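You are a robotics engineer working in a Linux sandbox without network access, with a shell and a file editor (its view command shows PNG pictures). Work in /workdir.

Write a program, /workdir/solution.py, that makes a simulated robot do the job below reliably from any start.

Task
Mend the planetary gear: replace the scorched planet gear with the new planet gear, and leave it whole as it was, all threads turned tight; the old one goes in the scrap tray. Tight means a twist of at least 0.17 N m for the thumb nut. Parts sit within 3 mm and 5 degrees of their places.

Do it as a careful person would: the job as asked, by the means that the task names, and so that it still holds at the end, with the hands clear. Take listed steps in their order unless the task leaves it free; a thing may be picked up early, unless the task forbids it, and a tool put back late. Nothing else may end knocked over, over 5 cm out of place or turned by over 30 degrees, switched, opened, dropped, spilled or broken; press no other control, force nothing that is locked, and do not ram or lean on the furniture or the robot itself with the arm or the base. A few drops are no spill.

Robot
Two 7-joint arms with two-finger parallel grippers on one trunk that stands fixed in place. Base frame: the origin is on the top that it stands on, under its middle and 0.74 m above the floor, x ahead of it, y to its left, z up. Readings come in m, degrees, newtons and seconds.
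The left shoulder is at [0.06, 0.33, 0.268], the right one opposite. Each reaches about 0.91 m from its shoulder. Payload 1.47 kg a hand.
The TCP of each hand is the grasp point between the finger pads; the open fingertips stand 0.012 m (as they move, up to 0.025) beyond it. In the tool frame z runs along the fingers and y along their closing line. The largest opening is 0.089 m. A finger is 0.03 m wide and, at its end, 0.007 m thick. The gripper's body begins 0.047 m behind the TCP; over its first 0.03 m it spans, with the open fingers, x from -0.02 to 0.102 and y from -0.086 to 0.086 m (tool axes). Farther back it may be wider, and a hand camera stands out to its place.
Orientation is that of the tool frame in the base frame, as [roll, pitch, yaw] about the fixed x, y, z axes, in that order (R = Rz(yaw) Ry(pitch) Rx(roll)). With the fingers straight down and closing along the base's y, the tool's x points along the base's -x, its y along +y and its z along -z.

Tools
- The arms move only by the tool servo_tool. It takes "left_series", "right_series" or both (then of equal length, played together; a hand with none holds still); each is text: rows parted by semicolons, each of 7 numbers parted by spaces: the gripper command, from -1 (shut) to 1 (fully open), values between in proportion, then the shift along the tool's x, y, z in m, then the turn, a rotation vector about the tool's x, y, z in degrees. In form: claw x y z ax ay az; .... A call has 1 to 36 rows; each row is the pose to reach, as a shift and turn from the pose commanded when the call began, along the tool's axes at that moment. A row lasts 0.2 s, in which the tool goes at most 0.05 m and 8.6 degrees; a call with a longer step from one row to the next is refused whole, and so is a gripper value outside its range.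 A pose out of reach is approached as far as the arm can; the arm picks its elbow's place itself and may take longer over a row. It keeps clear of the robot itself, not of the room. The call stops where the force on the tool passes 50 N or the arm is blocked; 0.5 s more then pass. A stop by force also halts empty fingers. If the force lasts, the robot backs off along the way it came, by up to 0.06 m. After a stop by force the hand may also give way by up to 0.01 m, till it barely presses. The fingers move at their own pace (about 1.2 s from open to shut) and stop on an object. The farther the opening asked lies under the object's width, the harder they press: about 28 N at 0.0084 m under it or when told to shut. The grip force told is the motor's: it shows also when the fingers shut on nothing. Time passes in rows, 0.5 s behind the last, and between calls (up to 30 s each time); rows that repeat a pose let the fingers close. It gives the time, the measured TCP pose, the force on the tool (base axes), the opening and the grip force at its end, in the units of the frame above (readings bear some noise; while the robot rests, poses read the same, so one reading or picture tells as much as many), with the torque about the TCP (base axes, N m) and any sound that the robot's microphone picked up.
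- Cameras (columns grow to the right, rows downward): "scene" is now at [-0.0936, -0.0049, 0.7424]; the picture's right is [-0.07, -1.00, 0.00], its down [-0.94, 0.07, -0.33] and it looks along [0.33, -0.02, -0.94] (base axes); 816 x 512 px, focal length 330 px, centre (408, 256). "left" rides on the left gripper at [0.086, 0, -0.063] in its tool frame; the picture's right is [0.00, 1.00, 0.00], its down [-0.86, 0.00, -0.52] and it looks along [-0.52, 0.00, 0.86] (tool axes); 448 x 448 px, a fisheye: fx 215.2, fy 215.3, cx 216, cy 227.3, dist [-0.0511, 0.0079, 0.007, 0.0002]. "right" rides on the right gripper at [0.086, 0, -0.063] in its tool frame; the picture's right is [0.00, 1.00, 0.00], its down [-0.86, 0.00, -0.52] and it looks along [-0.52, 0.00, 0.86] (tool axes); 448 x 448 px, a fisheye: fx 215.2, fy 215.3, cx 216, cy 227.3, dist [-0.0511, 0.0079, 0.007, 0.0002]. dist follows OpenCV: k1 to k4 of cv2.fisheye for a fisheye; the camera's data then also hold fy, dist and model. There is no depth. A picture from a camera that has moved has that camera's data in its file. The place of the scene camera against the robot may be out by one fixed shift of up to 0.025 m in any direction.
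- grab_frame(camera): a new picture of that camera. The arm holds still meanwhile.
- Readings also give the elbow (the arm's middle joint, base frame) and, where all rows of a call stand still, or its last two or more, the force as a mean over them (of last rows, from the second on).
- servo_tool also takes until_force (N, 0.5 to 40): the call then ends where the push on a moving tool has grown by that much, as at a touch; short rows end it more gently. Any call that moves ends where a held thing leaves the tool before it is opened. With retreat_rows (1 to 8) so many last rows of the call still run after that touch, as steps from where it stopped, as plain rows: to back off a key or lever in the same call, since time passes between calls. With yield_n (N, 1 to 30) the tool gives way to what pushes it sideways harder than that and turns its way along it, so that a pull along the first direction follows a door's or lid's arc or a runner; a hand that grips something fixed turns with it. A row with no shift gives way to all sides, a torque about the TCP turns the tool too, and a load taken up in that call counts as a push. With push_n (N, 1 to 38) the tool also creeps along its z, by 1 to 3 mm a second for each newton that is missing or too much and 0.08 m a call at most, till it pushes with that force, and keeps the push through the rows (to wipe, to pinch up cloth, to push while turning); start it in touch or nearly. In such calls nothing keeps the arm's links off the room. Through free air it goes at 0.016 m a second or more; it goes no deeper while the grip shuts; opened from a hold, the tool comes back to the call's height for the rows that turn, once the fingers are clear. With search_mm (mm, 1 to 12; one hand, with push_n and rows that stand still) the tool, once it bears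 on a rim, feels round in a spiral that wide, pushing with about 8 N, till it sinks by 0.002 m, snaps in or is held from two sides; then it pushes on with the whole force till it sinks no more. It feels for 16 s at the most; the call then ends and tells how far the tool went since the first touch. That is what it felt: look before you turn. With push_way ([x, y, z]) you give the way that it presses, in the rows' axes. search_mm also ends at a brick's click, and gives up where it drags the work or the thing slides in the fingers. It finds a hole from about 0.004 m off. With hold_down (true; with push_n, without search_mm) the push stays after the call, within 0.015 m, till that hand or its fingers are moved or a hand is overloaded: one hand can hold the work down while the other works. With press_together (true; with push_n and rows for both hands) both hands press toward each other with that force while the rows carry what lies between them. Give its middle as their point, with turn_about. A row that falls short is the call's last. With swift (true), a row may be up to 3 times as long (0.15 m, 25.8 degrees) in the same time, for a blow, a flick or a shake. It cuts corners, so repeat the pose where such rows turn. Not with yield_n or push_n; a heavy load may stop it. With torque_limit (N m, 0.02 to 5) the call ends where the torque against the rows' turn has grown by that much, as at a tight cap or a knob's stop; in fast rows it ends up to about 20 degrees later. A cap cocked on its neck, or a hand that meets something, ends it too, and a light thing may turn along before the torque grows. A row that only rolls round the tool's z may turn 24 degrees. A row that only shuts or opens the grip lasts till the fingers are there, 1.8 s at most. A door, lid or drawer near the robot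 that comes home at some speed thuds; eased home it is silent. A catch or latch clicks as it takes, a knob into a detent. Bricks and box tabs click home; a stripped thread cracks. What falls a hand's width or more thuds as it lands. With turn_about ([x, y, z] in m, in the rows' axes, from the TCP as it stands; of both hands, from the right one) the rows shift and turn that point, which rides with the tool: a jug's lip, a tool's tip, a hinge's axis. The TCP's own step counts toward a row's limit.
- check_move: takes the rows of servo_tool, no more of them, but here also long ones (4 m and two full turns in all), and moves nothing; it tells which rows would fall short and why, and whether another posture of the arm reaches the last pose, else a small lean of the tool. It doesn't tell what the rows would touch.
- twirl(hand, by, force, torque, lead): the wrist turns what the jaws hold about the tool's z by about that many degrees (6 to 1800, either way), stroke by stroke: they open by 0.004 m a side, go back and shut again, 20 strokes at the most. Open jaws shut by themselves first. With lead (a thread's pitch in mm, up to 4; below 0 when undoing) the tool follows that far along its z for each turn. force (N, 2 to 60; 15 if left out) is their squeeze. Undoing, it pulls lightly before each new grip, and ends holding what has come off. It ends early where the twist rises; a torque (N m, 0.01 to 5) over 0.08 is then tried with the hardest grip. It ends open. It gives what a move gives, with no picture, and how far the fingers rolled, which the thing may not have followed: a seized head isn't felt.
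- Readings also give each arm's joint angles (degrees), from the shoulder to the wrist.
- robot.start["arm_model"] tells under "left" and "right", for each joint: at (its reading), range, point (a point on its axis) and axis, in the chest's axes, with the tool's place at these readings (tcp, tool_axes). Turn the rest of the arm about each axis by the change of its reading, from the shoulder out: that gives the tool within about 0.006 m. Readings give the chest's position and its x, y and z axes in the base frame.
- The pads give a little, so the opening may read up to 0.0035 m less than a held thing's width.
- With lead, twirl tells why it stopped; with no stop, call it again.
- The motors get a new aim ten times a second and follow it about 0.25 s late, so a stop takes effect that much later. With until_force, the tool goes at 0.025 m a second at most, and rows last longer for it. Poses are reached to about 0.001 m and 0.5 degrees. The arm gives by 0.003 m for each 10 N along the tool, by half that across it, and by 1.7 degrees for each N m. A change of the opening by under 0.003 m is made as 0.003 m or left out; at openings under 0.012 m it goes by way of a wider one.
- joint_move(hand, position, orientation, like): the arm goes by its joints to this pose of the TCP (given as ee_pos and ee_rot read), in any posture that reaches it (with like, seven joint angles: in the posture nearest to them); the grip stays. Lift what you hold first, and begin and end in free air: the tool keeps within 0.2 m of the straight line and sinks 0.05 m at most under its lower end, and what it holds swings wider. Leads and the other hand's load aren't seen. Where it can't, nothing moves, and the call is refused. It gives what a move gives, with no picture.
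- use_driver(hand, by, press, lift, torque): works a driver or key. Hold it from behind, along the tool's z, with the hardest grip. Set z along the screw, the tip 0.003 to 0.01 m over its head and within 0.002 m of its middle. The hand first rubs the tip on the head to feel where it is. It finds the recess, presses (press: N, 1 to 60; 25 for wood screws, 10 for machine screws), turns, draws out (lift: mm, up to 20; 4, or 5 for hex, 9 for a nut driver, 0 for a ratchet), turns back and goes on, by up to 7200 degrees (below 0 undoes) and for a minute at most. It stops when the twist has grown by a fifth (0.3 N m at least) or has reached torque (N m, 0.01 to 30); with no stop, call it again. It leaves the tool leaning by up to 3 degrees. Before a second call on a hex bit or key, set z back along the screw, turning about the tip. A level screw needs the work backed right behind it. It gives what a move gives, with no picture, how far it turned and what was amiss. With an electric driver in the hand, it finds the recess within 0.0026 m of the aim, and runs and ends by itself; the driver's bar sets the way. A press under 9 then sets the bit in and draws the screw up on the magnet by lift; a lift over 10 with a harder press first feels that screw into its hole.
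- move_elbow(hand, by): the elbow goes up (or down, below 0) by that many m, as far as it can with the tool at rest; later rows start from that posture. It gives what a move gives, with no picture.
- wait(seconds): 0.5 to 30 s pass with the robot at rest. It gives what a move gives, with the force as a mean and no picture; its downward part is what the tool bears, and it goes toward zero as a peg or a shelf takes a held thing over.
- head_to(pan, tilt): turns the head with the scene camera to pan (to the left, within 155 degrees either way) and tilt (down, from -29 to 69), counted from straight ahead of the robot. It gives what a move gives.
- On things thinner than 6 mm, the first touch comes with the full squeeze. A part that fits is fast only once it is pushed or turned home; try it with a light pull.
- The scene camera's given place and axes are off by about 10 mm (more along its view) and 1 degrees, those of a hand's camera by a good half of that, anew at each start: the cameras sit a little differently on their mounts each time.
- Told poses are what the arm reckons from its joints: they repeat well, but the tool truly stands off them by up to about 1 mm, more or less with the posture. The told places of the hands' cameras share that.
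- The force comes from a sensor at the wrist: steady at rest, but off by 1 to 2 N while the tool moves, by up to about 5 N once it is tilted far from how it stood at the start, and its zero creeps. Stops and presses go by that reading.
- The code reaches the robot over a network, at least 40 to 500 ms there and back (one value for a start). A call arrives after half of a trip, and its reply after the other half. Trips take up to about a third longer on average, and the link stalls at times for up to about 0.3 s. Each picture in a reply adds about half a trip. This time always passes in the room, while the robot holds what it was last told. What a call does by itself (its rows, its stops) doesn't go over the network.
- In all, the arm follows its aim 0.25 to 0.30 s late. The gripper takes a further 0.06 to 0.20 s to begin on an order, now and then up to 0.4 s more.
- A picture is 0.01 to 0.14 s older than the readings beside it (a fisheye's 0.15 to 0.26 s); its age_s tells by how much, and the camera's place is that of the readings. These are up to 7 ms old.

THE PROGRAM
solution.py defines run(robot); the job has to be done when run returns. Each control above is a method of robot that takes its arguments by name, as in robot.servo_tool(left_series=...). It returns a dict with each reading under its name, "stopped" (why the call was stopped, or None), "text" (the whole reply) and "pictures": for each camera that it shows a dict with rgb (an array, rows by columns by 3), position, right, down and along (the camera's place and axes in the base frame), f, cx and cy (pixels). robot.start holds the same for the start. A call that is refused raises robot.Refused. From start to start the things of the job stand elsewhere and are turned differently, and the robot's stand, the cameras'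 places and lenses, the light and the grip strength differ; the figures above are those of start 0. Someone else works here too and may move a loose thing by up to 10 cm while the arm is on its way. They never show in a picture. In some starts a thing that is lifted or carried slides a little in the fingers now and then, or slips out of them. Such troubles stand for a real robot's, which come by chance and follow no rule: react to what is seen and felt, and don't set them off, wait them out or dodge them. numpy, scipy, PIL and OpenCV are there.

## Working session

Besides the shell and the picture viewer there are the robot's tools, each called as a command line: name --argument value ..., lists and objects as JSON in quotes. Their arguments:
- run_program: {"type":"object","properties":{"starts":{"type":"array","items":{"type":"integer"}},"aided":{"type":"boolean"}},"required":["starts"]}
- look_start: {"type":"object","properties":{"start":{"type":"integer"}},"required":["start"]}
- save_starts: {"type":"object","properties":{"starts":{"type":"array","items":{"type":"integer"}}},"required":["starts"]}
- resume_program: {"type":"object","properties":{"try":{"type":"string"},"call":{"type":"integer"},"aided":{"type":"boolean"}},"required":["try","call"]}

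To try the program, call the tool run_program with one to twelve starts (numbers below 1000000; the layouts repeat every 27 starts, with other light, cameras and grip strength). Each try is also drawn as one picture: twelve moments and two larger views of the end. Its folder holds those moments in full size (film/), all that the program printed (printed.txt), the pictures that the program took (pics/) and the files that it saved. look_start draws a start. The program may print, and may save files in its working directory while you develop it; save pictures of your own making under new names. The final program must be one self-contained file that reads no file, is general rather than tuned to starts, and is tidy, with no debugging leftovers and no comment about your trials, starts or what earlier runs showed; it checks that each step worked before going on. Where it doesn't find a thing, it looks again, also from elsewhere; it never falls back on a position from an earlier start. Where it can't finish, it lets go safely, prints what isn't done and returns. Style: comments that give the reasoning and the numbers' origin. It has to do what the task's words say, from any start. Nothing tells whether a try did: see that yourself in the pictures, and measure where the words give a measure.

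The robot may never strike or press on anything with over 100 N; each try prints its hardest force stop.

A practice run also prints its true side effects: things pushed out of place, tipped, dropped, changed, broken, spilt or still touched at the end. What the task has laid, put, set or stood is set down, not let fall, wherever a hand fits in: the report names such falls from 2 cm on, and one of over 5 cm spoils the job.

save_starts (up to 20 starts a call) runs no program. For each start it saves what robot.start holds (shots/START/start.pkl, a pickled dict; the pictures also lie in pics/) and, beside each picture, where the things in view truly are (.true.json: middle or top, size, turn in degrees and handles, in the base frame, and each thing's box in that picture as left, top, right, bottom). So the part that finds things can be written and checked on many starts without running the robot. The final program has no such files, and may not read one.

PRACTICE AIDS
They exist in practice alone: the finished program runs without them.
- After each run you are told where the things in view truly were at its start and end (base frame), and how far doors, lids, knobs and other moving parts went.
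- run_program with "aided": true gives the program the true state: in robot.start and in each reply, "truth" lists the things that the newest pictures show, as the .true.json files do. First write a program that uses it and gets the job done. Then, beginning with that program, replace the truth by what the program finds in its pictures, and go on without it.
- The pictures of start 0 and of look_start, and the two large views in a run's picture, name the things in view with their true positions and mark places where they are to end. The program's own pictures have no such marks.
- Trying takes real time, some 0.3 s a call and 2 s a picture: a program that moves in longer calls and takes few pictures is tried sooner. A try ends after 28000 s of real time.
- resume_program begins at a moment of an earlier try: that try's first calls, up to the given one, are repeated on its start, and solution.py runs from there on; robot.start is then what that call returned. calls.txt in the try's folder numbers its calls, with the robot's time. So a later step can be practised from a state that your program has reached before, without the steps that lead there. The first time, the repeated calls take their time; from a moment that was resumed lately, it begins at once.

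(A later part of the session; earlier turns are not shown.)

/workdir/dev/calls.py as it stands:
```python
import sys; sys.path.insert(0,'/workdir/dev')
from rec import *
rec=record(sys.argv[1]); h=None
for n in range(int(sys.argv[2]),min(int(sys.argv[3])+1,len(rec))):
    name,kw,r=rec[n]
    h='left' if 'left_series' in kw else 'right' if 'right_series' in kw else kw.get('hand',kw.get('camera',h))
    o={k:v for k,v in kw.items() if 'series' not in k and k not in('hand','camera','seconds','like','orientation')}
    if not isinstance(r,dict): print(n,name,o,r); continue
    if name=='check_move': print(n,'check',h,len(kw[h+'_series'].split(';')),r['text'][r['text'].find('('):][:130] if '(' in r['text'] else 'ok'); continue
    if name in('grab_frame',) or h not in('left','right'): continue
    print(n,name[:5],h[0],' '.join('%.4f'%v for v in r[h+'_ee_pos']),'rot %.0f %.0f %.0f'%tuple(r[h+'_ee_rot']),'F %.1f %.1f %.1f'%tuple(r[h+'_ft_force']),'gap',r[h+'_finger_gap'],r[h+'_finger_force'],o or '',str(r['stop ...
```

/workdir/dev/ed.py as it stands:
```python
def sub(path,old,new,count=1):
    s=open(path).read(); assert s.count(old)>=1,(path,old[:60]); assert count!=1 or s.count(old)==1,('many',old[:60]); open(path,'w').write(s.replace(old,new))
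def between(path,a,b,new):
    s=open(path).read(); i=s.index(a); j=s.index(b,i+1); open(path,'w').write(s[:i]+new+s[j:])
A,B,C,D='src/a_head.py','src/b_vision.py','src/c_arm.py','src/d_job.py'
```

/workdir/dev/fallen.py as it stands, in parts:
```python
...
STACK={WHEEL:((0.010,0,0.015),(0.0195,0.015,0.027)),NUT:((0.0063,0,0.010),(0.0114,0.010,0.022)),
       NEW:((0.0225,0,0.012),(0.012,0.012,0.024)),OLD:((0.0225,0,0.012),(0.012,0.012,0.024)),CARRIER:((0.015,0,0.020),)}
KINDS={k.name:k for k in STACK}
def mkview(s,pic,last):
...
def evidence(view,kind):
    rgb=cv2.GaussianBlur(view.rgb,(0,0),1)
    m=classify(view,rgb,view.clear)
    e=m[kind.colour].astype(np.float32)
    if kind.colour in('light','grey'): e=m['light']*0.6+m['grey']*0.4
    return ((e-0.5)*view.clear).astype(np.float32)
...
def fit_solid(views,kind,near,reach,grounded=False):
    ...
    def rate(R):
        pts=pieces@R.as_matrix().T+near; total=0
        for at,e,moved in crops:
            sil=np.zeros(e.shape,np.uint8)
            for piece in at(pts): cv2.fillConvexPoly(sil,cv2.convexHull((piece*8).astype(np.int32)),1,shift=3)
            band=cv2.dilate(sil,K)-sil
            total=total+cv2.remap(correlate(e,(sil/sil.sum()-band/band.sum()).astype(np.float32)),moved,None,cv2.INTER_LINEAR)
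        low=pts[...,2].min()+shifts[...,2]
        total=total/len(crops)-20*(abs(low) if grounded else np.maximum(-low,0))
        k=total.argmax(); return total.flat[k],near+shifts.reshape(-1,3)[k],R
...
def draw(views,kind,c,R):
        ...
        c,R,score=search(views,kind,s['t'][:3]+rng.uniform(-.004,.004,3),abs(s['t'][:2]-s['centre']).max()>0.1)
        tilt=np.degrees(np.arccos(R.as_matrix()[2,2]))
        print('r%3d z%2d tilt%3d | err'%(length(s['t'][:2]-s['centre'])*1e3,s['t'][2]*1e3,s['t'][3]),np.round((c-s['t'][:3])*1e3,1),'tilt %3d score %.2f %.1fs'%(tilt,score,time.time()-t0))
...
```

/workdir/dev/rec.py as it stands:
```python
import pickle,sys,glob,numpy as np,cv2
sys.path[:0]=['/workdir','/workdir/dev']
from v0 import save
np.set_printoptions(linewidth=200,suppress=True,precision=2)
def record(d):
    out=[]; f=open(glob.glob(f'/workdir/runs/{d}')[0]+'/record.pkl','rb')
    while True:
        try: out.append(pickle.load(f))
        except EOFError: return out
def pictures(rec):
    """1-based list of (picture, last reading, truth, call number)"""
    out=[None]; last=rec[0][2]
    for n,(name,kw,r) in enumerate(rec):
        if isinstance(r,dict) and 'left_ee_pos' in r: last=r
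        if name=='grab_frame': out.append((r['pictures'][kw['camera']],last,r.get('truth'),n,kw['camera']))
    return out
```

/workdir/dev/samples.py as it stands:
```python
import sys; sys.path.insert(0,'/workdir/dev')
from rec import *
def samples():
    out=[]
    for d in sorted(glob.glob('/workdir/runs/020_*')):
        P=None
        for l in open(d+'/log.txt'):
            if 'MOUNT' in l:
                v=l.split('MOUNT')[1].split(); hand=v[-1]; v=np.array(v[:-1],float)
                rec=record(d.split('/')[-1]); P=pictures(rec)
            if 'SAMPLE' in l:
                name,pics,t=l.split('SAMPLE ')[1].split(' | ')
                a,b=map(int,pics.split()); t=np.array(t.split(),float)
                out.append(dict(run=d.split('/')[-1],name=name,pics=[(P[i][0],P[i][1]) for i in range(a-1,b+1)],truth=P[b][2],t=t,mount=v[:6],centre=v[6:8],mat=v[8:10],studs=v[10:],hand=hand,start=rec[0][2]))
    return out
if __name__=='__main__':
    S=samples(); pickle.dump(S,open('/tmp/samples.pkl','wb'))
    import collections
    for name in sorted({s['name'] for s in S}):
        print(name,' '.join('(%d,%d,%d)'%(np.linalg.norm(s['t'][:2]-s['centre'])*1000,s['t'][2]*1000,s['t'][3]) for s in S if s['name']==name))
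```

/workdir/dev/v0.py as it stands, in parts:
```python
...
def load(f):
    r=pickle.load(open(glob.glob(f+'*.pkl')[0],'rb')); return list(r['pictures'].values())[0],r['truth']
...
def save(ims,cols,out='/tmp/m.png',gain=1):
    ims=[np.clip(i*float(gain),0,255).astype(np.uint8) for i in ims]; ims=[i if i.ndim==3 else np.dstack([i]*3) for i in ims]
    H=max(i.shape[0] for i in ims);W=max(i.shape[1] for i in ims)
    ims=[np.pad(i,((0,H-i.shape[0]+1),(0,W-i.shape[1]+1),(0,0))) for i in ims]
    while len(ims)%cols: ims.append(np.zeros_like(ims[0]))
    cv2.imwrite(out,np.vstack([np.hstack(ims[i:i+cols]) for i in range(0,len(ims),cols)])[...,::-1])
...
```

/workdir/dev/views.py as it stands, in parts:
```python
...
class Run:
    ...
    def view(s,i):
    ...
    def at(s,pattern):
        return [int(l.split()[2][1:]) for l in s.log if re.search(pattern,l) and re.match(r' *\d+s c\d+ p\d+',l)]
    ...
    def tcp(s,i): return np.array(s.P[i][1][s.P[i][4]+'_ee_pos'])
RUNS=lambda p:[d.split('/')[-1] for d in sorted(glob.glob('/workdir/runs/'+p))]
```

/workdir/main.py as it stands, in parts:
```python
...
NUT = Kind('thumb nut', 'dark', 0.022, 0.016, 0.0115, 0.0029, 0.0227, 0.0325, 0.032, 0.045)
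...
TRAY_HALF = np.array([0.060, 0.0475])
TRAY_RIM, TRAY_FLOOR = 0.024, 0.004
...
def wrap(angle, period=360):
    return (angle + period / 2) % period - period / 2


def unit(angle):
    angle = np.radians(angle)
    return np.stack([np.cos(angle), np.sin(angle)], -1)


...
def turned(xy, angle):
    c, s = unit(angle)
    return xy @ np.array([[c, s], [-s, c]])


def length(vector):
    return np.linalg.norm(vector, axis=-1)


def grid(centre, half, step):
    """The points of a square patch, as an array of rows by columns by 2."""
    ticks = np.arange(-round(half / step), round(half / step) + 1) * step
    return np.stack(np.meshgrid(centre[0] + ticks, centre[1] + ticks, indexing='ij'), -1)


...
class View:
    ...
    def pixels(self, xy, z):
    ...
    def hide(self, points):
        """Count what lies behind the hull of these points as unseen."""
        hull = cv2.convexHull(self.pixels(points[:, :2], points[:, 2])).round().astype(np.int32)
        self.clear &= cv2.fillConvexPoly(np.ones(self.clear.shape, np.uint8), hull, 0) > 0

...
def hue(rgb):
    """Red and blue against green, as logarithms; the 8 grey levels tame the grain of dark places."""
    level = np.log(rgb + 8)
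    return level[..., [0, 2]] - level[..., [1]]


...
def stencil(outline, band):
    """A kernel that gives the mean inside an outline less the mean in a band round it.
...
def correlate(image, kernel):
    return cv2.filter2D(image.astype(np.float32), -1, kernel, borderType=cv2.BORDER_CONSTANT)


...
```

```bash
cd /workdir && grep -h -B1 "has slid" runs/021*/log.txt | grep hover | cut -c1-120; grep -h hover runs/021*/log.txt | python -c "
import sys,re,numpy as np
D=[]
for l in sys.stdin:
    m=re.findall(r'\[(\S+) (\S+)\]',l)
    if len(m)==2: D.append(np.hypot(*(np.array(m[0],float)-np.array(m[1],float)))*1e3)
print(np.round(np.sort(D)[-14:],1),len(D))"; grep -A3 "c404" runs/021_start20/log.txt | cut -c1-220; python dev/calls.py 021_start1 474 496 | grep -v wait | cut -c1-150;  python dev/calls.py 021_start22 330 342 | cut -c1-170; grep -A4 "c236 p33 MISHAP" runs/021_start18/log.txt | cut -c1-130
```

```text
 591s c418 p50 hover carrier [-0.0011 -0.0004] [0.0004 -0.0004] 0.0820
1028s c495 p59 hover thumb nut [-0.0005 0.0003] [-0.0025 0.0003] 0.0597
1529s c821 p103 hover hand wheel [-0.0010 -0.0003] [-0.0004 0.0005] 0.0825
[0.5 0.5 0.5 0.6 0.6 0.6 0.6 0.6 0.8 0.8 0.9 1.  1.5 2. ] 90
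 797s c404 p49 STOPPED servo_tool stopped in row 5 (left hand): the torque grew by the amount asked; the commanded pose is now the measured one
 797s c404 p49 screw 15 T -0.0800 43.6000
 825s c435 p49 tighten 0.22 0.19 0.28 0.27 0.23 0.16 0.12 0.12 0.09 0.20 0.20 0.23 0.19 0.15 0.13 0.07 0.16 0.21 0.27 0.20 0.18 0.16 0.12 0.07 0.12 0.24 0.27 0.25 0.12 0.17
 825s c436 p49 REFUSED servo_tool row 1 steps farther than a row can; nothing moved
 825s c436 p49 MISHAP thumb nut Refused('row 1 steps farther than a row can; nothing moved')
474 check left 9 ok
475 servo l 0.2633 0.0891 0.1247 rot -180 0 0 F 0.0 -0.8 0.5 gap 0.0889 0.1  
478 servo l 0.2631 0.0895 0.1246 rot -180 -0 0 F -0.3 -0.9 0.2 gap 0.0521 0.1  
479 servo l 0.2634 0.0890 0.0722 rot -180 -0 0 F -0.2 -0.6 0.3 gap 0.0521 0.1 {'until_force': 5} 
482 servo l 0.2634 0.0890 0.0723 rot -180 -0 0 F -0.2 -0.8 0.3 gap 0.0319 0.0  
483 servo l 0.2632 0.0883 0.0505 rot -180 -0 0 F -0.1 -0.6 0.2 gap 0.0319 0.0 {'until_force': 5} in row 6 (left hand): the force on the tool changed b
484 servo l 0.2633 0.0883 0.0505 rot -180 -0 0 F -0.2 -0.8 0.1 gap 0.0399 0.1  
485 servo l 0.2637 0.0893 0.1261 rot 180 -0 0 F -0.2 -0.7 0.3 gap 0.0399 0.0  
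486 check left 6 ok
487 servo l 0.2638 0.0892 0.1259 rot -180 -0 0 F -0.3 -1.0 0.1 gap 0.0885 0.1  
490 servo l 0.2638 0.0883 0.1257 rot -180 0 0 F -0.3 -0.7 0.3 gap 0.0517 0.1  
491 servo l 0.2635 0.0884 0.0728 rot -180 0 0 F -0.2 -0.8 0.2 gap 0.0517 0.2 {'until_force': 5} 
494 servo l 0.2635 0.0885 0.0727 rot -180 0 0 F -0.4 -0.9 0.2 gap 0.0315 0.0  
495 servo l 0.2637 0.0878 0.0509 rot -180 0 0 F -0.2 -0.8 0.3 gap 0.0315 0.0 {'until_force': 5} in row 7 (left hand): the force on the tool changed by
496 servo l 0.2637 0.0878 0.0509 rot -180 0 0 F -0.3 -0.8 0.4 gap 0.0395 0.0  
330 check left 19 (row 15: joint 4, 7 at its end (1 is at the shoulder); short by 0.007 m and 8.0 degrees; no clear posture reaches the last pose fr
331 check left 21 (row 15: the arm would meet the robot's body; short by 0.003 m and 5.0 degrees; no clear posture reaches the last pose from here)
332 check left 24 (row 16: the arm would meet the robot's body; short by 0.003 m and 6.0 degrees; no clear posture reaches the last pose from here)
333 check left 30 (row 18: the arm would meet the robot's body; short by 0.004 m and 9.0 degrees; no clear posture reaches the last pose from here; 
334 check left 27 (row 17: the arm would meet the robot's body; short by 0.004 m and 8.0 degrees; no clear posture reaches the last pose from here)
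335 servo l 0.1923 0.1751 0.1249 rot 180 -0 -0 F 0.2 0.0 -0.1 gap 0.0888 0.1  
336 servo l 0.1923 0.1751 0.1249 rot 180 -0 -0 F 0.1 -0.1 -0.1 gap 0.0888 0.1  
337 servo l 0.1910 0.1746 0.3705 rot 180 -0 -0 F 0.0 0.0 -0.2 gap 0.0888 0.1  
338 joint_move {'position': [0.21011504615946203, 0.8902369792476597, 0.38]} it found no way there; nothing moved
339 servo l 0.1911 0.1749 0.3701 rot 180 -0 -0 F 0.2 0.0 -0.1 gap 0.0888 0.1  
340 servo l 0.1911 0.1749 0.3701 rot 180 -0 -0 F 0.3 -0.2 -0.2 gap 0.0888 0.1  
341 joint l 0.2101 0.8903 0.3796 rot 180 0 -75 F 0.3 -0.1 0.2 gap 0.0888 0.0 {'position': [0.21011504615946203, 0.8902369792476597, 0.38]} 
342 joint r 0.2056 0.0350 0.3599 rot 180 0 0 F 0.1 -0.3 -0.2 gap 0.0888 0.1 {'position': [0.20553364036299498, 0.03491051174894736, 0.36]} 
 556s c236 p33 MISHAP new planet Trouble('stopped in row 4 (left hand): the arm was blocked (arm near the other arm); the commande
 578s c252 p36 picked new planet expected [-0.0007 -0.0000] seen [-0.0007 -0.0002]
 587s c257 p37 hover new planet [-0.0007 -0.0002] [-0.0004 -0.0002] 0.0592
 594s c260 p37 probe new planet [0.0000 0.0000] foot 0.0293 F [0.0000 -0.2000 -0.5]
 596s c261 p37 home new planet 0 0.0003 F [0.3000 0.1000 0.0000]
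```

```bash
cd /workdir && grep -E "MISHAP|moved|picked" runs/021_start1/log.txt | sed -n 5,14p | cut -c1-110; python - <<'E'
import sys; sys.path.insert(0,'/workdir/dev')
from views import *
ims=[]
P=pictures(record('021_start1')); ims+=[P[62][0]['rgb'],P[63][0]['rgb']]
P=pictures(record('021_start13')); ims+=[P[29][0]['rgb']]
P=pictures(record('021_start21')); ims+=[P[29][0]['rgb'],P[58][0]['rgb']]
P=pictures(record('021_start22')); ims+=[P[30][0]['rgb']]
save(ims,3)
E
```

```text
 619s c441 p55 picked carrier expected [0.0005 -0.0000] seen [-0.0003 -0.0004]
 657s c473 p61 moved thumb nut [0.2855 0.1363] [0.2633 0.0892]
 670s c483 p63 MISHAP thumb nut Trouble('the hand met something on its way down')
 685s c495 p65 MISHAP thumb nut Trouble('the hand met something on its way down')
 700s c507 p67 MISHAP thumb nut Trouble('the hand met something on its way down')
 718s c522 p70 picked thumb nut expected [-0.0001 -0.0000] seen [-0.0007 -0.0001]
 864s c596 p75 picked thumb nut expected [-0.0003 0.0000] seen [-0.0008 -0.0005]
1002s c663 p80 picked thumb nut expected [0.0001 0.0000] seen [-0.0016 -0.0003]
1137s c726 p85 picked hand wheel expected [0.0001 -0.0000] seen [-0.0011 -0.0005]
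1164s c745 p86 MISHAP hand wheel Trouble('the hand wheel does not snap on')
```

View /tmp/m.png

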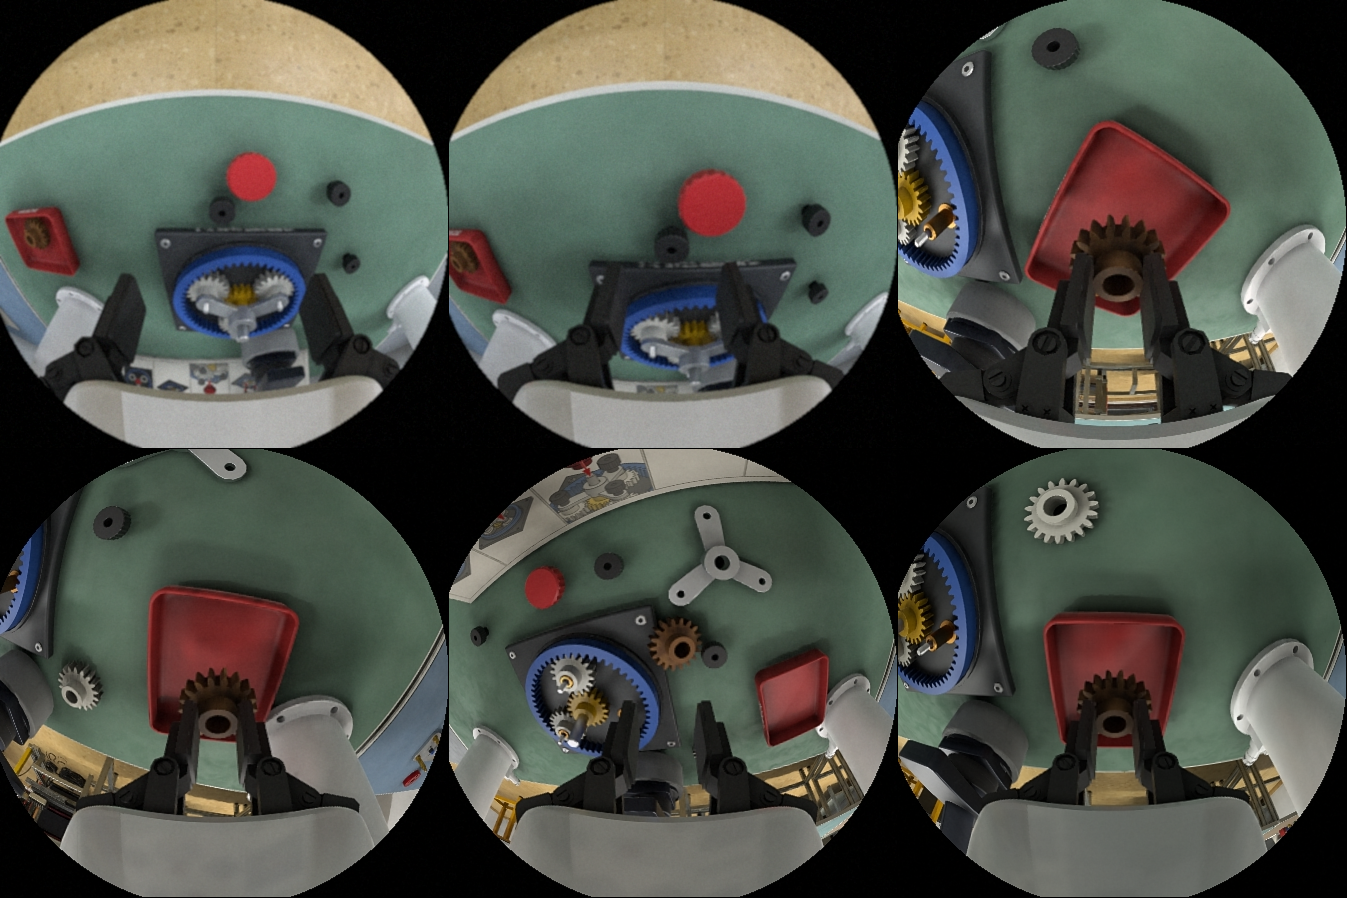

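```bash
cd /workdir && cat > /tmp/t2.py <<'E'
import sys; sys.path.insert(0,'/workdir/dev')
from views import *
def find_tray2(view, near, within):
    step = 0.003
    xy = grid(near, within + 0.1, step)
    masks = view.masks(xy, TRAY_RIM)
    patch, best = grid((0, 0), 0.095, step), (0.0, None)
    for turn in range(0, 180, 4):
        kernel = stencil((abs(turned(patch, -turn)) - TRAY_HALF).max(-1), (0.002, 0.016))
        inside, round_it = (correlate(masks['red'] & masks['seen'], part) / (correlate(masks['seen'], part) + 0.1)
                            for part in (kernel.clip(0), -kernel.clip(max=0)))
        score = inside - round_it
        score[length(xy - near) > within] = 0
        if score.max() > best[0]:
            best = score.max(), (xy.reshape(-1, 2)[score.argmax()], turn)
    return best
for d in RUNS('021_*'):
    R=Run(d); t=[t for r in R.rec if isinstance(r[2],dict) for t in r[2].get('truth',[]) if t['name']=='scrap']
    t=t[-1]; c=np.array(t.get('top',t.get('centre'))[:2]); out=[]
    I=R.at(r'p\d+ tray')
    for i in I[:2]+([I[1]-2] if len(I)>4 else []):
        v=R.view(i); tcp=R.tcp(i)
        if R.P[i][1][R.P[i][4]+'_finger_gap']<0.03:
            A=Rotation.from_euler('xyz',R.P[i][1][R.P[i][4]+'_ee_rot'],degrees=True).as_matrix()
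            v.hide(tcp+np.array([(*(0.03*unit(a)),z) for a in range(0,360,20) for z in(0.042,0.018)])@A.T)
        s,b=find_tray2(v,c+0.01,0.13); out.append('%.2f %s %d'%(s,np.round((b[0]-c)*1e3),wrap(b[1]-t['yaw'],180)))
    print(d[4:],' | '.join(out))
E
python /tmp/t2.py
```

```text
start1 0.83 [7. 1.] 2 | 0.80 [10.  1.] 2
start10 
start13 0.77 [1. 1.] -2 | 0.76 [1. 1.] -2 | 0.61 [ 19. -26.] -90
start14 0.82 [ 7. -2.] -2 | 0.80 [7. 1.] 2
start15 0.80 [ 1. -2.] 1 | 0.80 [ 1. -2.] 1
start16 0.80 [4. 1.] 0 | 0.79 [4. 1.] 0
start18 0.79 [ 4. -2.] 2 | 0.78 [ 4. -2.] 2
start2 0.82 [10.  1.] 2 | 0.80 [10. -2.] -2
start20 0.82 [1. 1.] 0 | 0.79 [1. 1.] 0
start21 0.81 [1. 1.] -1 | 0.78 [1. 1.] -1 | 0.00 [124. -29.] -57
start22 0.82 [ 4. -2.] 2 | 0.79 [ 4. -2.] 2
start3 0.80 [1. 1.] 2 | 0.80 [1. 1.] 2
```

```bash
cd /workdir && [ -f /tmp/samples.pkl ] || python dev/samples.py >/dev/null; sed -i 's/np.arccos(R.as_matrix()\[2,2\])/np.arccos(np.clip(R.as_matrix()[2,2],-1,1))/' dev/fallen.py; python - <<'E'
import pickle,numpy as np
S=pickle.load(open('/tmp/samples.pkl','rb'))
for name in sorted({s['name'] for s in S}):
    print(name,' '.join('(%d,%d,%d)'%(np.linalg.norm(s['t'][:2]-s['centre'])*1000,s['t'][2]*1000,s['t'][3]) for s in S if s['name']==name))
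E
python dev/fallen.py 'scorched planet gear' 0 14
```

```text
carrier (28,39,116) (36,53,51) (33,59,50) (32,63,48) (12,64,0) (11,54,6) (11,48,0) (7,86,38) (27,64,51)
hand wheel (0,79,0) (178,14,180) (49,34,107) (154,20,90) (45,30,65) (5,85,24) (39,31,77) (2,85,16) (197,17,58) (44,34,141) (45,34,110) (0,79,0) (75,44,0) (199,17,58) (46,33,145) (66,49,98)
new planet (48,42,132) (59,54,92) (46,26,0) (139,12,0) (47,55,36) (42,44,11) (92,44,6) (47,61,5) (69,45,104) (48,51,4) (93,35,31) (45,36,5) (69,42,0) (46,55,33)
scorched planet (44,26,0) (66,42,0) (46,26,0) (73,42,0) (44,26,0) (101,25,41) (44,37,6) (45,26,0) (97,34,27)
thumb nut (45,62,0) (49,23,90) (44,62,0) (128,11,180) (154,11,90) (403,11,90) (191,10,64) (52,23,90) (42,23,180) (46,62,0) (115,10,64) (42,23,90) (222,11,90) (45,23,90) (168,11,90) (282,11,90) (322,11,180) (31,45,137) (40,23,90) (163,11,180) (62,41,169) (145,11,180) (109,11,90) (105,23,180) (67,41,180) (46,23,90) (45,62,0) (152,11,180) (54,25,39) (37,55,64) (48,23,90) (44,62,0) (166,11,180) (72,41,180) (209,11,90) (114,23,90) (51,23,90) (151,11,90) (52,23,90) (51,23,90) (200,10,64) (88,28,117) (184,11,180) (40,23,90) (270,11,180) (148,11,180)Traceback (most recent call last):
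  File "/workdir/dev/fallen.py", line 89, in <module>
    save(ims,9)
    ~~~~^^^^^^^
  File "/workdir/dev/v0.py", line 32, in save
    H=max(i.shape[0] for i in ims);W=max(i.shape[1] for i in ims)
ValueError: max() iterable argument is empty
```

```bash
cd /workdir && sed -i 's/+ 0.1)$/+ REG)/; s/        score = inside - round_it/        score = (inside - round_it) * (correlate(masks["seen"], kernel.clip(0)) > 0.3)/; s/(0.002, 0.016)/BAND/' /tmp/t2.py && sed -i '2a REG=float(sys.argv[1]); BAND=(float(sys.argv[2]),float(sys.argv[3]))' /tmp/t2.py && for a in "0.01 0.002 0.016" "0.01 0 0.010"; do echo $a; python /tmp/t2.py $a; done; python dev/fallen.py 'scorched planet' 0 14;  cp /tmp/m.png /tmp/m1.png; python dev/fallen.py 'new planet' 0 14
```

```text
0.01 0.002 0.016
start1 0.94 [7. 1.] 2 | 0.92 [10.  1.] 2
start10 
start13 0.94 [-2.  1.] 2 | 0.94 [1. 1.] -2 | 0.53 [ 37. -14.] 30
start14 0.93 [ 7. -2.] -2 | 0.93 [7. 1.] 2
start15 0.94 [ 1. -2.] 1 | 0.94 [ 1. -2.] 1
start16 0.94 [4. 1.] 0 | 0.94 [4. 1.] 0
start18 0.94 [ 4. -2.] 2 | 0.94 [ 4. -2.] 2
start2 0.93 [10.  1.] 2 | 0.93 [10. -2.] -2
start20 0.96 [1. 1.] 0 | 0.95 [1. 1.] 0
start21 0.96 [1. 1.] -1 | 0.95 [1. 1.] -1 | 0.00 [109.  55.] 51
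start22 0.97 [ 4. -2.] 2 | 0.96 [ 4. -2.] 2
start3 0.95 [1. 1.] 2 | 0.96 [1. 1.] 2
0.01 0 0.010
start1 0.89 [10.  1.] 2 | 0.87 [10.  1.] 2
start10 
start13 0.92 [1. 1.] -2 | 0.92 [1. 1.] -2 | 0.53 [ 37. -14.] 30
start14 0.88 [ 7. -2.] -2 | 0.88 [7. 1.] 2
start15 0.92 [ 1. -2.] 1 | 0.92 [ 1. -2.] 1
start16 0.93 [4. 1.] 0 | 0.92 [4. 1.] 0
start18 0.88 [ 4. -2.] 2 | 0.88 [ 7. -2.] 2
start2 0.89 [10.  1.] 2 | 0.87 [10. -2.] -2
start20 0.91 [4. 1.] 0 | 0.92 [4. 1.] 0
start21 0.94 [4. 1.] -1 | 0.92 [4. 1.] -1 | 0.00 [112.  49.] -13
start22 0.91 [4. 1.] -2 | 0.91 [ 4. -2.] 2
start3 0.89 [4. 1.] 2 | 0.90 [4. 1.] 2
r 44 z26 tilt  0 | err [-1.8 -3.3  2. ] tilt  22 score 0.67 1.1s
r 66 z42 tilt  0 | err [ 1.1  1.1 -1.7] tilt  16 score 0.74 1.1s
r 46 z26 tilt  0 | err [1.6 2.6 1.1] tilt   4 score 0.64 1.0s
r 73 z42 tilt  0 | err [ 2.8  0.4 -1.1] tilt  19 score 0.80 1.1s
r 44 z26 tilt  0 | err [-1.4  9.1  1.8] tilt  55 score 0.57 0.9s
r101 z25 tilt 41 | err [-0.5 -0.7 -0.4] tilt  46 score 0.84 1.0s
r 44 z37 tilt  6 | err [2.7 0.1 1.9] tilt  22 score 0.66 0.9s
r 45 z26 tilt  0 | err [-0.9 -4.3  2.6] tilt  22 score 0.68 0.9s
r 97 z34 tilt 27 | err [ 0.9 -0.9 -2.5] tilt  41 score 0.84 0.6s
r 48 z42 tilt132 | err [7.5 6.  9.9] tilt  42 score 0.51 1.1s
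r 59 z54 tilt 92 | err [-1.   3.2  5.4] tilt  41 score 0.46 1.2s
r 46 z26 tilt  0 | err [0.1 1.1 4.6] tilt   2 score 0.47 0.9s
r139 z12 tilt  0 | err [-0.8  1.8  1.7] tilt   4 score 0.57 1.0s
r 47 z55 tilt 36 | err [-3.6 -0.9  2.6] tilt  12 score 0.49 1.0s
r 42 z44 tilt 11 | err [-4.   0.   0.3] tilt  11 score 0.45 1.0s
r 92 z44 tilt  6 | err [-1.6  0.1  1.2] tilt   5 score 0.47 0.9s
r 47 z61 tilt  5 | err [ 2.  -0.1  1.9] tilt   5 score 0.52 0.9s
r 69 z45 tilt104 | err [ 3.1 -5.2  2.5] tilt  53 score 0.48 1.0s
r 48 z51 tilt  4 | err [ 0.3  0.8 -0.2] tilt   7 score 0.48 1.0s
r 93 z35 tilt 31 | err [-0.6  0.5  2.8] tilt  25 score 0.49 0.8s
r 45 z36 tilt  5 | err [-0.4  0.9  3.5] tilt   7 score 0.58 1.0s
r 69 z42 tilt  0 | err [-0.8  1.   2. ] tilt  23 score 0.44 1.0s
r 46 z55 tilt 33 | err [-1.1 -3.   2.9] tilt  33 score 0.50 1.0s
```

```bash
cd /workdir && sed -i "s/    masks = view.masks(xy, TRAY_RIM)/    a,b=view.masks(xy, TRAY_RIM),view.masks(xy, 0.002); masks={k:a[k]\&b[k] for k in a}/" /tmp/t2.py && python /tmp/t2.py 0.02 0.001 0.014; python - <<'E'
import sys; sys.path.insert(0,'/workdir/dev')
from fallen import *
S=pickle.load(open('/tmp/samples.pkl','rb')); ims=[]
def crop(v,c,r,N=190):
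    u=v.pixels(c[:2],c[2]); half=int(215*r/length(c-v.place)); k=N/(2*half+1)
    im=cv2.resize(cv2.getRectSubPix(v.picture['rgb'],(2*half+1,)*2,tuple(map(float,u))),(N,N),interpolation=cv2.INTER_CUBIC)
    return (255*(im/255.)**0.6).astype(np.uint8)
def pick(name,tilt,far=True,k=0): return [s for s in S if s['name']==name and s['t'][3]==tilt and len(s['pics'])>3 and (length(s['t'][:2]-s['centre'])>0.125)==far][k]
for s in (pick('thumb nut',90),pick('thumb nut',64),pick('thumb nut',180),pick('thumb nut',90,False),pick('hand wheel',58),pick('hand wheel',90),pick('hand wheel',180),pick('scorched planet',41,False),pick('new planet',31,False),pick('carrier',51,False)):
    for p in s['pics'][1:4]: ims.append(crop(mkview(s,*p),s['t'][:3],KINDS[s['name']].radius+0.012))
save(ims,6)
E
```

```text
start1 0.90 [-5.  1.] -2 | 0.89 [-5.  1.] -2
start10 
start13 0.91 [1. 1.] -2 | 0.91 [1. 1.] -2 | 0.16 [40. -8.] 30
start14 0.92 [-5.  1.] -2 | 0.89 [-5.  1.] -2
start15 0.91 [-2.  1.] 1 | 0.91 [-2.  1.] 1
start16 0.93 [-2. -2.] 0 | 0.92 [-2. -2.] 0
start18 0.91 [-2. -2.] 2 | 0.90 [-2. -2.] 2
start2 0.89 [-2. -2.] 2 | 0.89 [-2. -2.] 2
start20 0.92 [-2. -2.] 0 | 0.91 [-2. -2.] 0
start21 0.92 [1. 1.] -1 | 0.92 [-2. -2.] 3 | 0.00 [118.  49.] 59
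start22 0.96 [-2. -2.] 2 | 0.95 [-2. -2.] 2
start3 0.91 [-5.  1.] 2 | 0.90 [-5.  1.] 2
```

View /tmp/m.png

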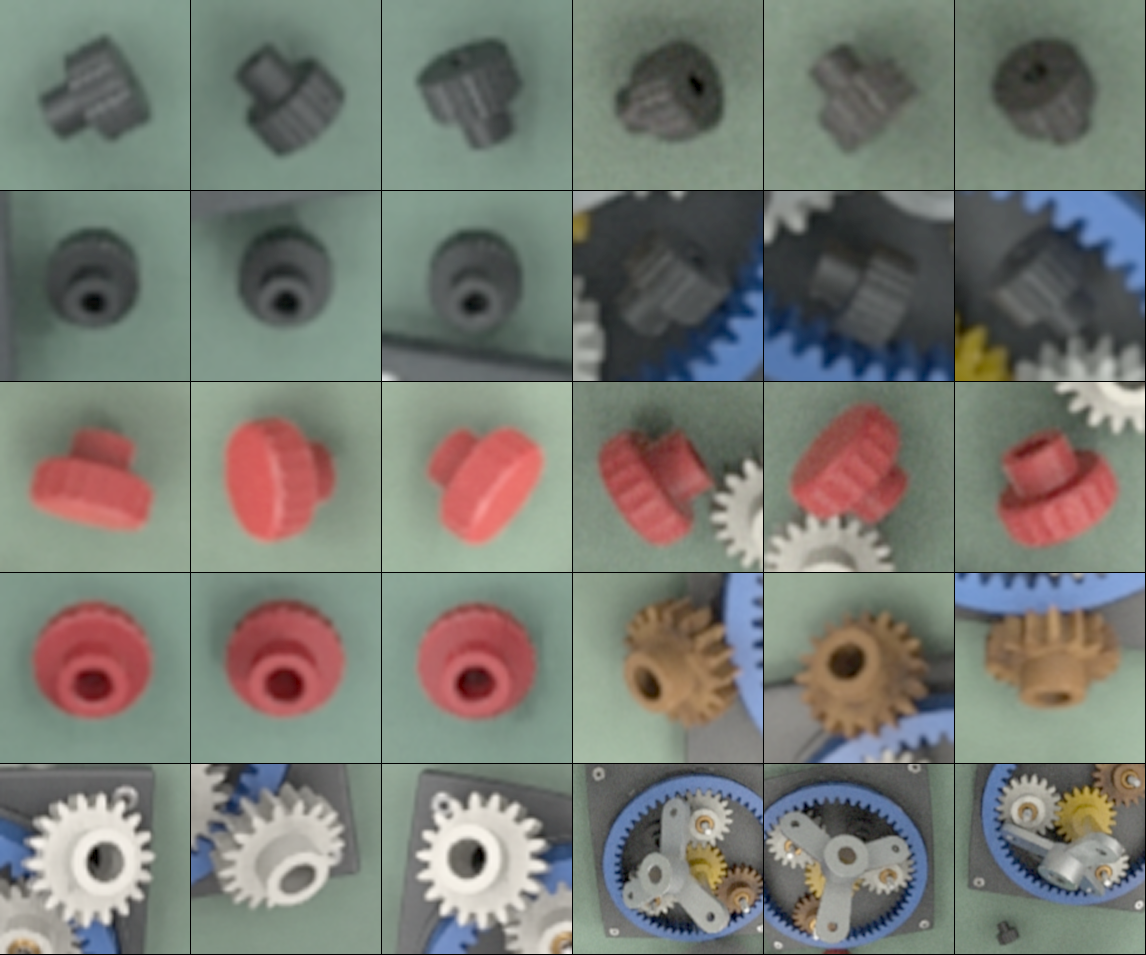

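```bash
cd /workdir && python - <<'E'
import sys; sys.path.insert(0,'dev')
from ed import *
F='dev/fallen.py'
sub(F,"""            band=cv2.dilate(sil,K)-sil
            total=total+cv2.remap(correlate(e,(sil/sil.sum()-band/band.sum()).astype(np.float32)),moved,None,cv2.INTER_LINEAR)""",
"""            total=total+cv2.remap(correlate(e,sil.astype(np.float32)),moved,None,cv2.INTER_LINEAR)*2/(math.pi*(kind.radius*N/(kind.radius+0.008+1.5*reach))**2)""")
sub(F,"(0.0225,0,0.012)","(0.0228,0,0.012)",0)
E
python dev/fallen.py 'thumb nut' 0 46 | awk '$0 !~ /^r +[0-9] |^r [0-9][0-9] /' | cut -c1-80 | head -26; python dev/fallen.py 'hand wheel' 0 16
```

```text
r128 z11 tilt180 | err [2.1 0.4 3.2] tilt 161 score 0.63 1.4s
r154 z11 tilt 90 | err [ 1.4 -0.2  3.3] tilt 160 score 0.50 1.3s
r403 z11 tilt 90 | err [-1.2  0.8  0.3] tilt  74 score 0.61 1.3s
r191 z10 tilt 64 | err [2.  0.1 4.1] tilt 161 score 0.67 1.3s
r115 z10 tilt 64 | err [-7.1  1.3  5.7] tilt 132 score 0.80 1.4s
r222 z11 tilt 90 | err [0.6 1.7 1.3] tilt  94 score 0.75 1.4s
r168 z11 tilt 90 | err [-0.7  0.1  2.7] tilt 104 score 0.60 1.5s
r282 z11 tilt 90 | err [1.  0.7 1.7] tilt  97 score 0.82 1.4s
r163 z11 tilt180 | err [0.8 0.1 3.2] tilt 160 score 0.82 1.4s
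r145 z11 tilt180 | err [ 0.7 -0.3  3.2] tilt 161 score 0.61 1.6s
r109 z11 tilt 90 | err [-12.9  -0.9   1.4] tilt  30 score 1.23 1.4s
r105 z23 tilt180 | err [-1.  16.4 -8.9] tilt  58 score 1.30 1.4s
r152 z11 tilt180 | err [2.2 0.4 2.8] tilt 163 score 0.59 1.5s
r166 z11 tilt180 | err [ 1.5 -0.4  2.9] tilt 159 score 0.54 1.4s
r209 z11 tilt 90 | err [-0.3  1.3  2.1] tilt 100 score 0.99 1.4s
r114 z23 tilt 90 | err [  9.6 -12.3  -3.3] tilt  30 score 1.31 1.1s
r151 z11 tilt 90 | err [ 0.6 -1.7  3.8] tilt 155 score 0.45 1.4s
r200 z10 tilt 64 | err [ 2.2 -2.3  4.4] tilt 159 score 0.64 1.4s
r184 z11 tilt180 | err [1.2 0.2 2.9] tilt 162 score 0.75 1.3s
r148 z11 tilt180 | err [2.6 0.7 3.3] tilt 160 score 0.78 1.4s
r  0 z79 tilt  0 | err [-1.   1.  -0.1] tilt   9 score 1.14 1.6s
r178 z14 tilt180 | err [0.4 0.4 1.2] tilt 174 score 0.97 2.0s
r 49 z34 tilt107 | err [0.9 0.4 1.8] tilt 110 score 0.88 1.7s
r154 z20 tilt 90 | err [-0.1  1.1 -0.4] tilt  88 score 0.80 1.5s
r 45 z30 tilt 65 | err [ 0.7 -0.2  0.4] tilt  58 score 0.82 2.0s
r  5 z85 tilt 24 | err [ 0.3  0.  -1.1] tilt  19 score 1.10 1.5s
r 39 z31 tilt 77 | err [-0.9  0.1  0.5] tilt  77 score 0.89 1.4s
r  2 z85 tilt 16 | err [-0.9 -0.8 -1. ] tilt  10 score 1.11 1.4s
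r197 z17 tilt 58 | err [ 0.2 -0.2 -1. ] tilt  55 score 0.83 1.4s
r 44 z34 tilt141 | err [1.  2.9 2.6] tilt 137 score 0.87 1.4s
r 45 z34 tilt110 | err [ 0.1 -0.9  1.4] tilt 113 score 0.77 1.4s
r  0 z79 tilt  0 | err [-1.1  0.2 -0.8] tilt  10 score 1.16 1.4s
r 75 z44 tilt  0 | err [-1.5 -0.5 -2.2] tilt   9 score 1.17 1.4s
r199 z17 tilt 58 | err [ 0.3  0.6 -1.4] tilt  55 score 0.83 1.4s
r 46 z33 tilt145 | err [0.  2.3 4.8] tilt 166 score 0.85 1.5s
r 66 z49 tilt 98 | err [ 1.7 -0.8  1.7] tilt 103 score 0.90 1.4s
```

```bash
cd /workdir && python - <<'E'
import sys; sys.path.insert(0,'/workdir/dev')
from fallen import *
S=pickle.load(open('/tmp/samples.pkl','rb')); ims=[]
def crop(v,img,c,r,N=110):
    u=v.pixels(c[:2],c[2]); half=int(215*r/length(c-v.place))
    return cv2.resize(cv2.getRectSubPix(img,(2*half+1,)*2,tuple(map(float,u))),(N,N),interpolation=cv2.INTER_LINEAR)
for s in [s for s in S if s['name']=='thumb nut' and len(s['pics'])>3 and length(s['t'][:2]-s['centre'])>0.1][:18]:
    v=mkview(s,*s['pics'][2]); c=s['t'][:3]
    rgb=cv2.GaussianBlur(v.rgb,(0,0),1); t=hue(rgb)-v.mat
    ims+= [(255*(crop(v,v.picture['rgb'],c,0.025)/255.)**0.6), crop(v,(evidence(v,NUT)+0.5)*255,c,0.025), crop(v,(length(t)*700).astype(np.float32),c,0.025)]
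    u=v.pixels(c[:2],c[2]).round().astype(int); print(v.mat, rgb[u[1],u[0]].round(), t[u[1],u[0]], end=' | ')
save(ims,9)
E
```

```text
[-0.27 -0.15] [39. 41. 41.] [0.21 0.14] | [-0.27 -0.15] [28. 31. 30.] [0.19 0.14] | [-0.27 -0.15] [47. 50. 50.] [0.21 0.15] | [-0.2  -0.19] [47. 46. 41.] [0.22 0.1 ] | [-0.2  -0.19] [34. 34. 31.] [0.19 0.12] | [-0.21 -0.15] [50. 50. 50.] [0.22 0.15] | [-0.21 -0.15] [52. 53. 51.] [0.2  0.12] | [-0.21 -0.15] [36. 37. 35.] [0.18 0.11] | [-0.19 -0.2 ] [78. 75. 71.] [0.21 0.15] | [-0.19 -0.2 ] [75. 73. 69.] [0.2  0.14] | [-0.19 -0.2 ] [37. 36. 34.] [0.21 0.14] | [-0.19 -0.2 ] [63. 62. 59.] [0.19 0.14] | [-0.25 -0.11] [43. 46. 48.] [0.2  0.14] | [-0.28 -0.12] [38. 41. 42.] [0.2  0.13] | [-0.19 -0.16] [40. 38. 37.] [0.22 0.14] | [-0.19 -0.16] [37. 36. 35.] [0.22 0.13] | [-0.24 -0.14] [55. 57. 57.] [0.21 0.14] | [-0.24 -0.14] [50. 53. 52.] [0.2  0.13] | 
```

View /tmp/m.png

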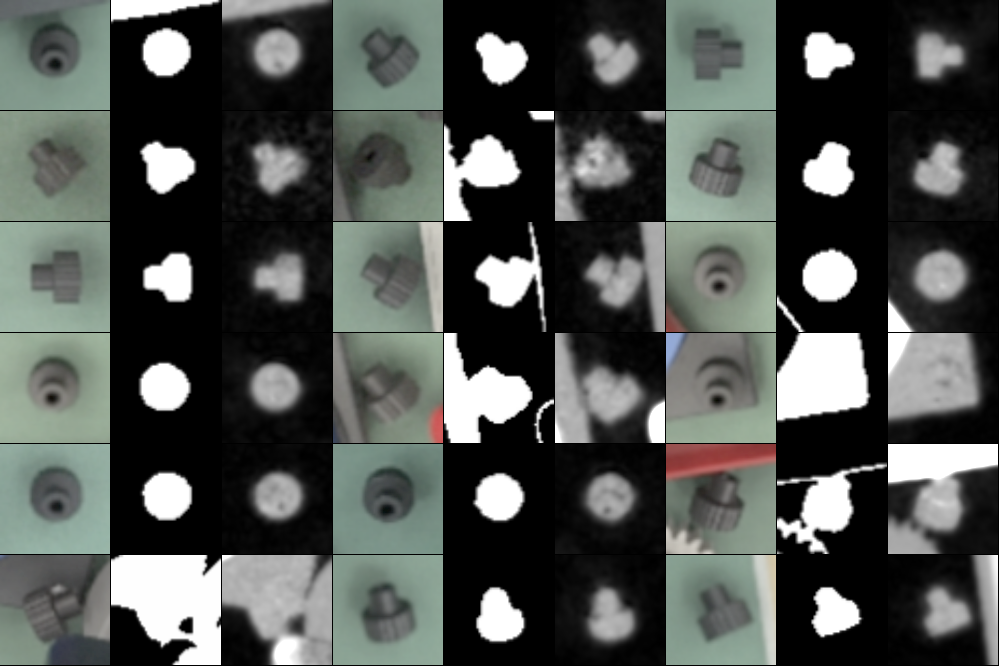

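```bash
cd /workdir && python - <<'E'
import sys; sys.path.insert(0,'/workdir/dev')
from fallen import *
S=pickle.load(open('/tmp/samples.pkl','rb')); ims=[]
for s in [s for s in S if s['name']=='thumb nut' and len(s['pics'])>3 and s['t'][2]<0.012 and s['t'][3]==180][:4]:
    views=[mkview(s,*p) for p in s['pics'][1:]]; c=s['t'][:3]; R=Rotation.from_euler('x',180,degrees=True)
    print(fit_solid(views,NUT,c,0.005,True)(R)[:2],c)
    ims+=(draw(views,NUT,c,R)+[np.zeros((150,150,3))]*5)[:5]
save(ims,5)
E
```

```text
(np.float64(0.6427682638168335), array([ 0.21, -0.15,  0.01])) [ 0.21 -0.15  0.01]
(np.float64(0.817741870880127), array([ 0.08, -0.11,  0.01])) [ 0.08 -0.11  0.01]
(np.float64(0.6190390586853027), array([0.2 , 0.17, 0.01])) [0.2  0.17 0.01]
(np.float64(0.597976803779602), array([ 0.29, -0.06,  0.01])) [ 0.29 -0.06  0.01]
```

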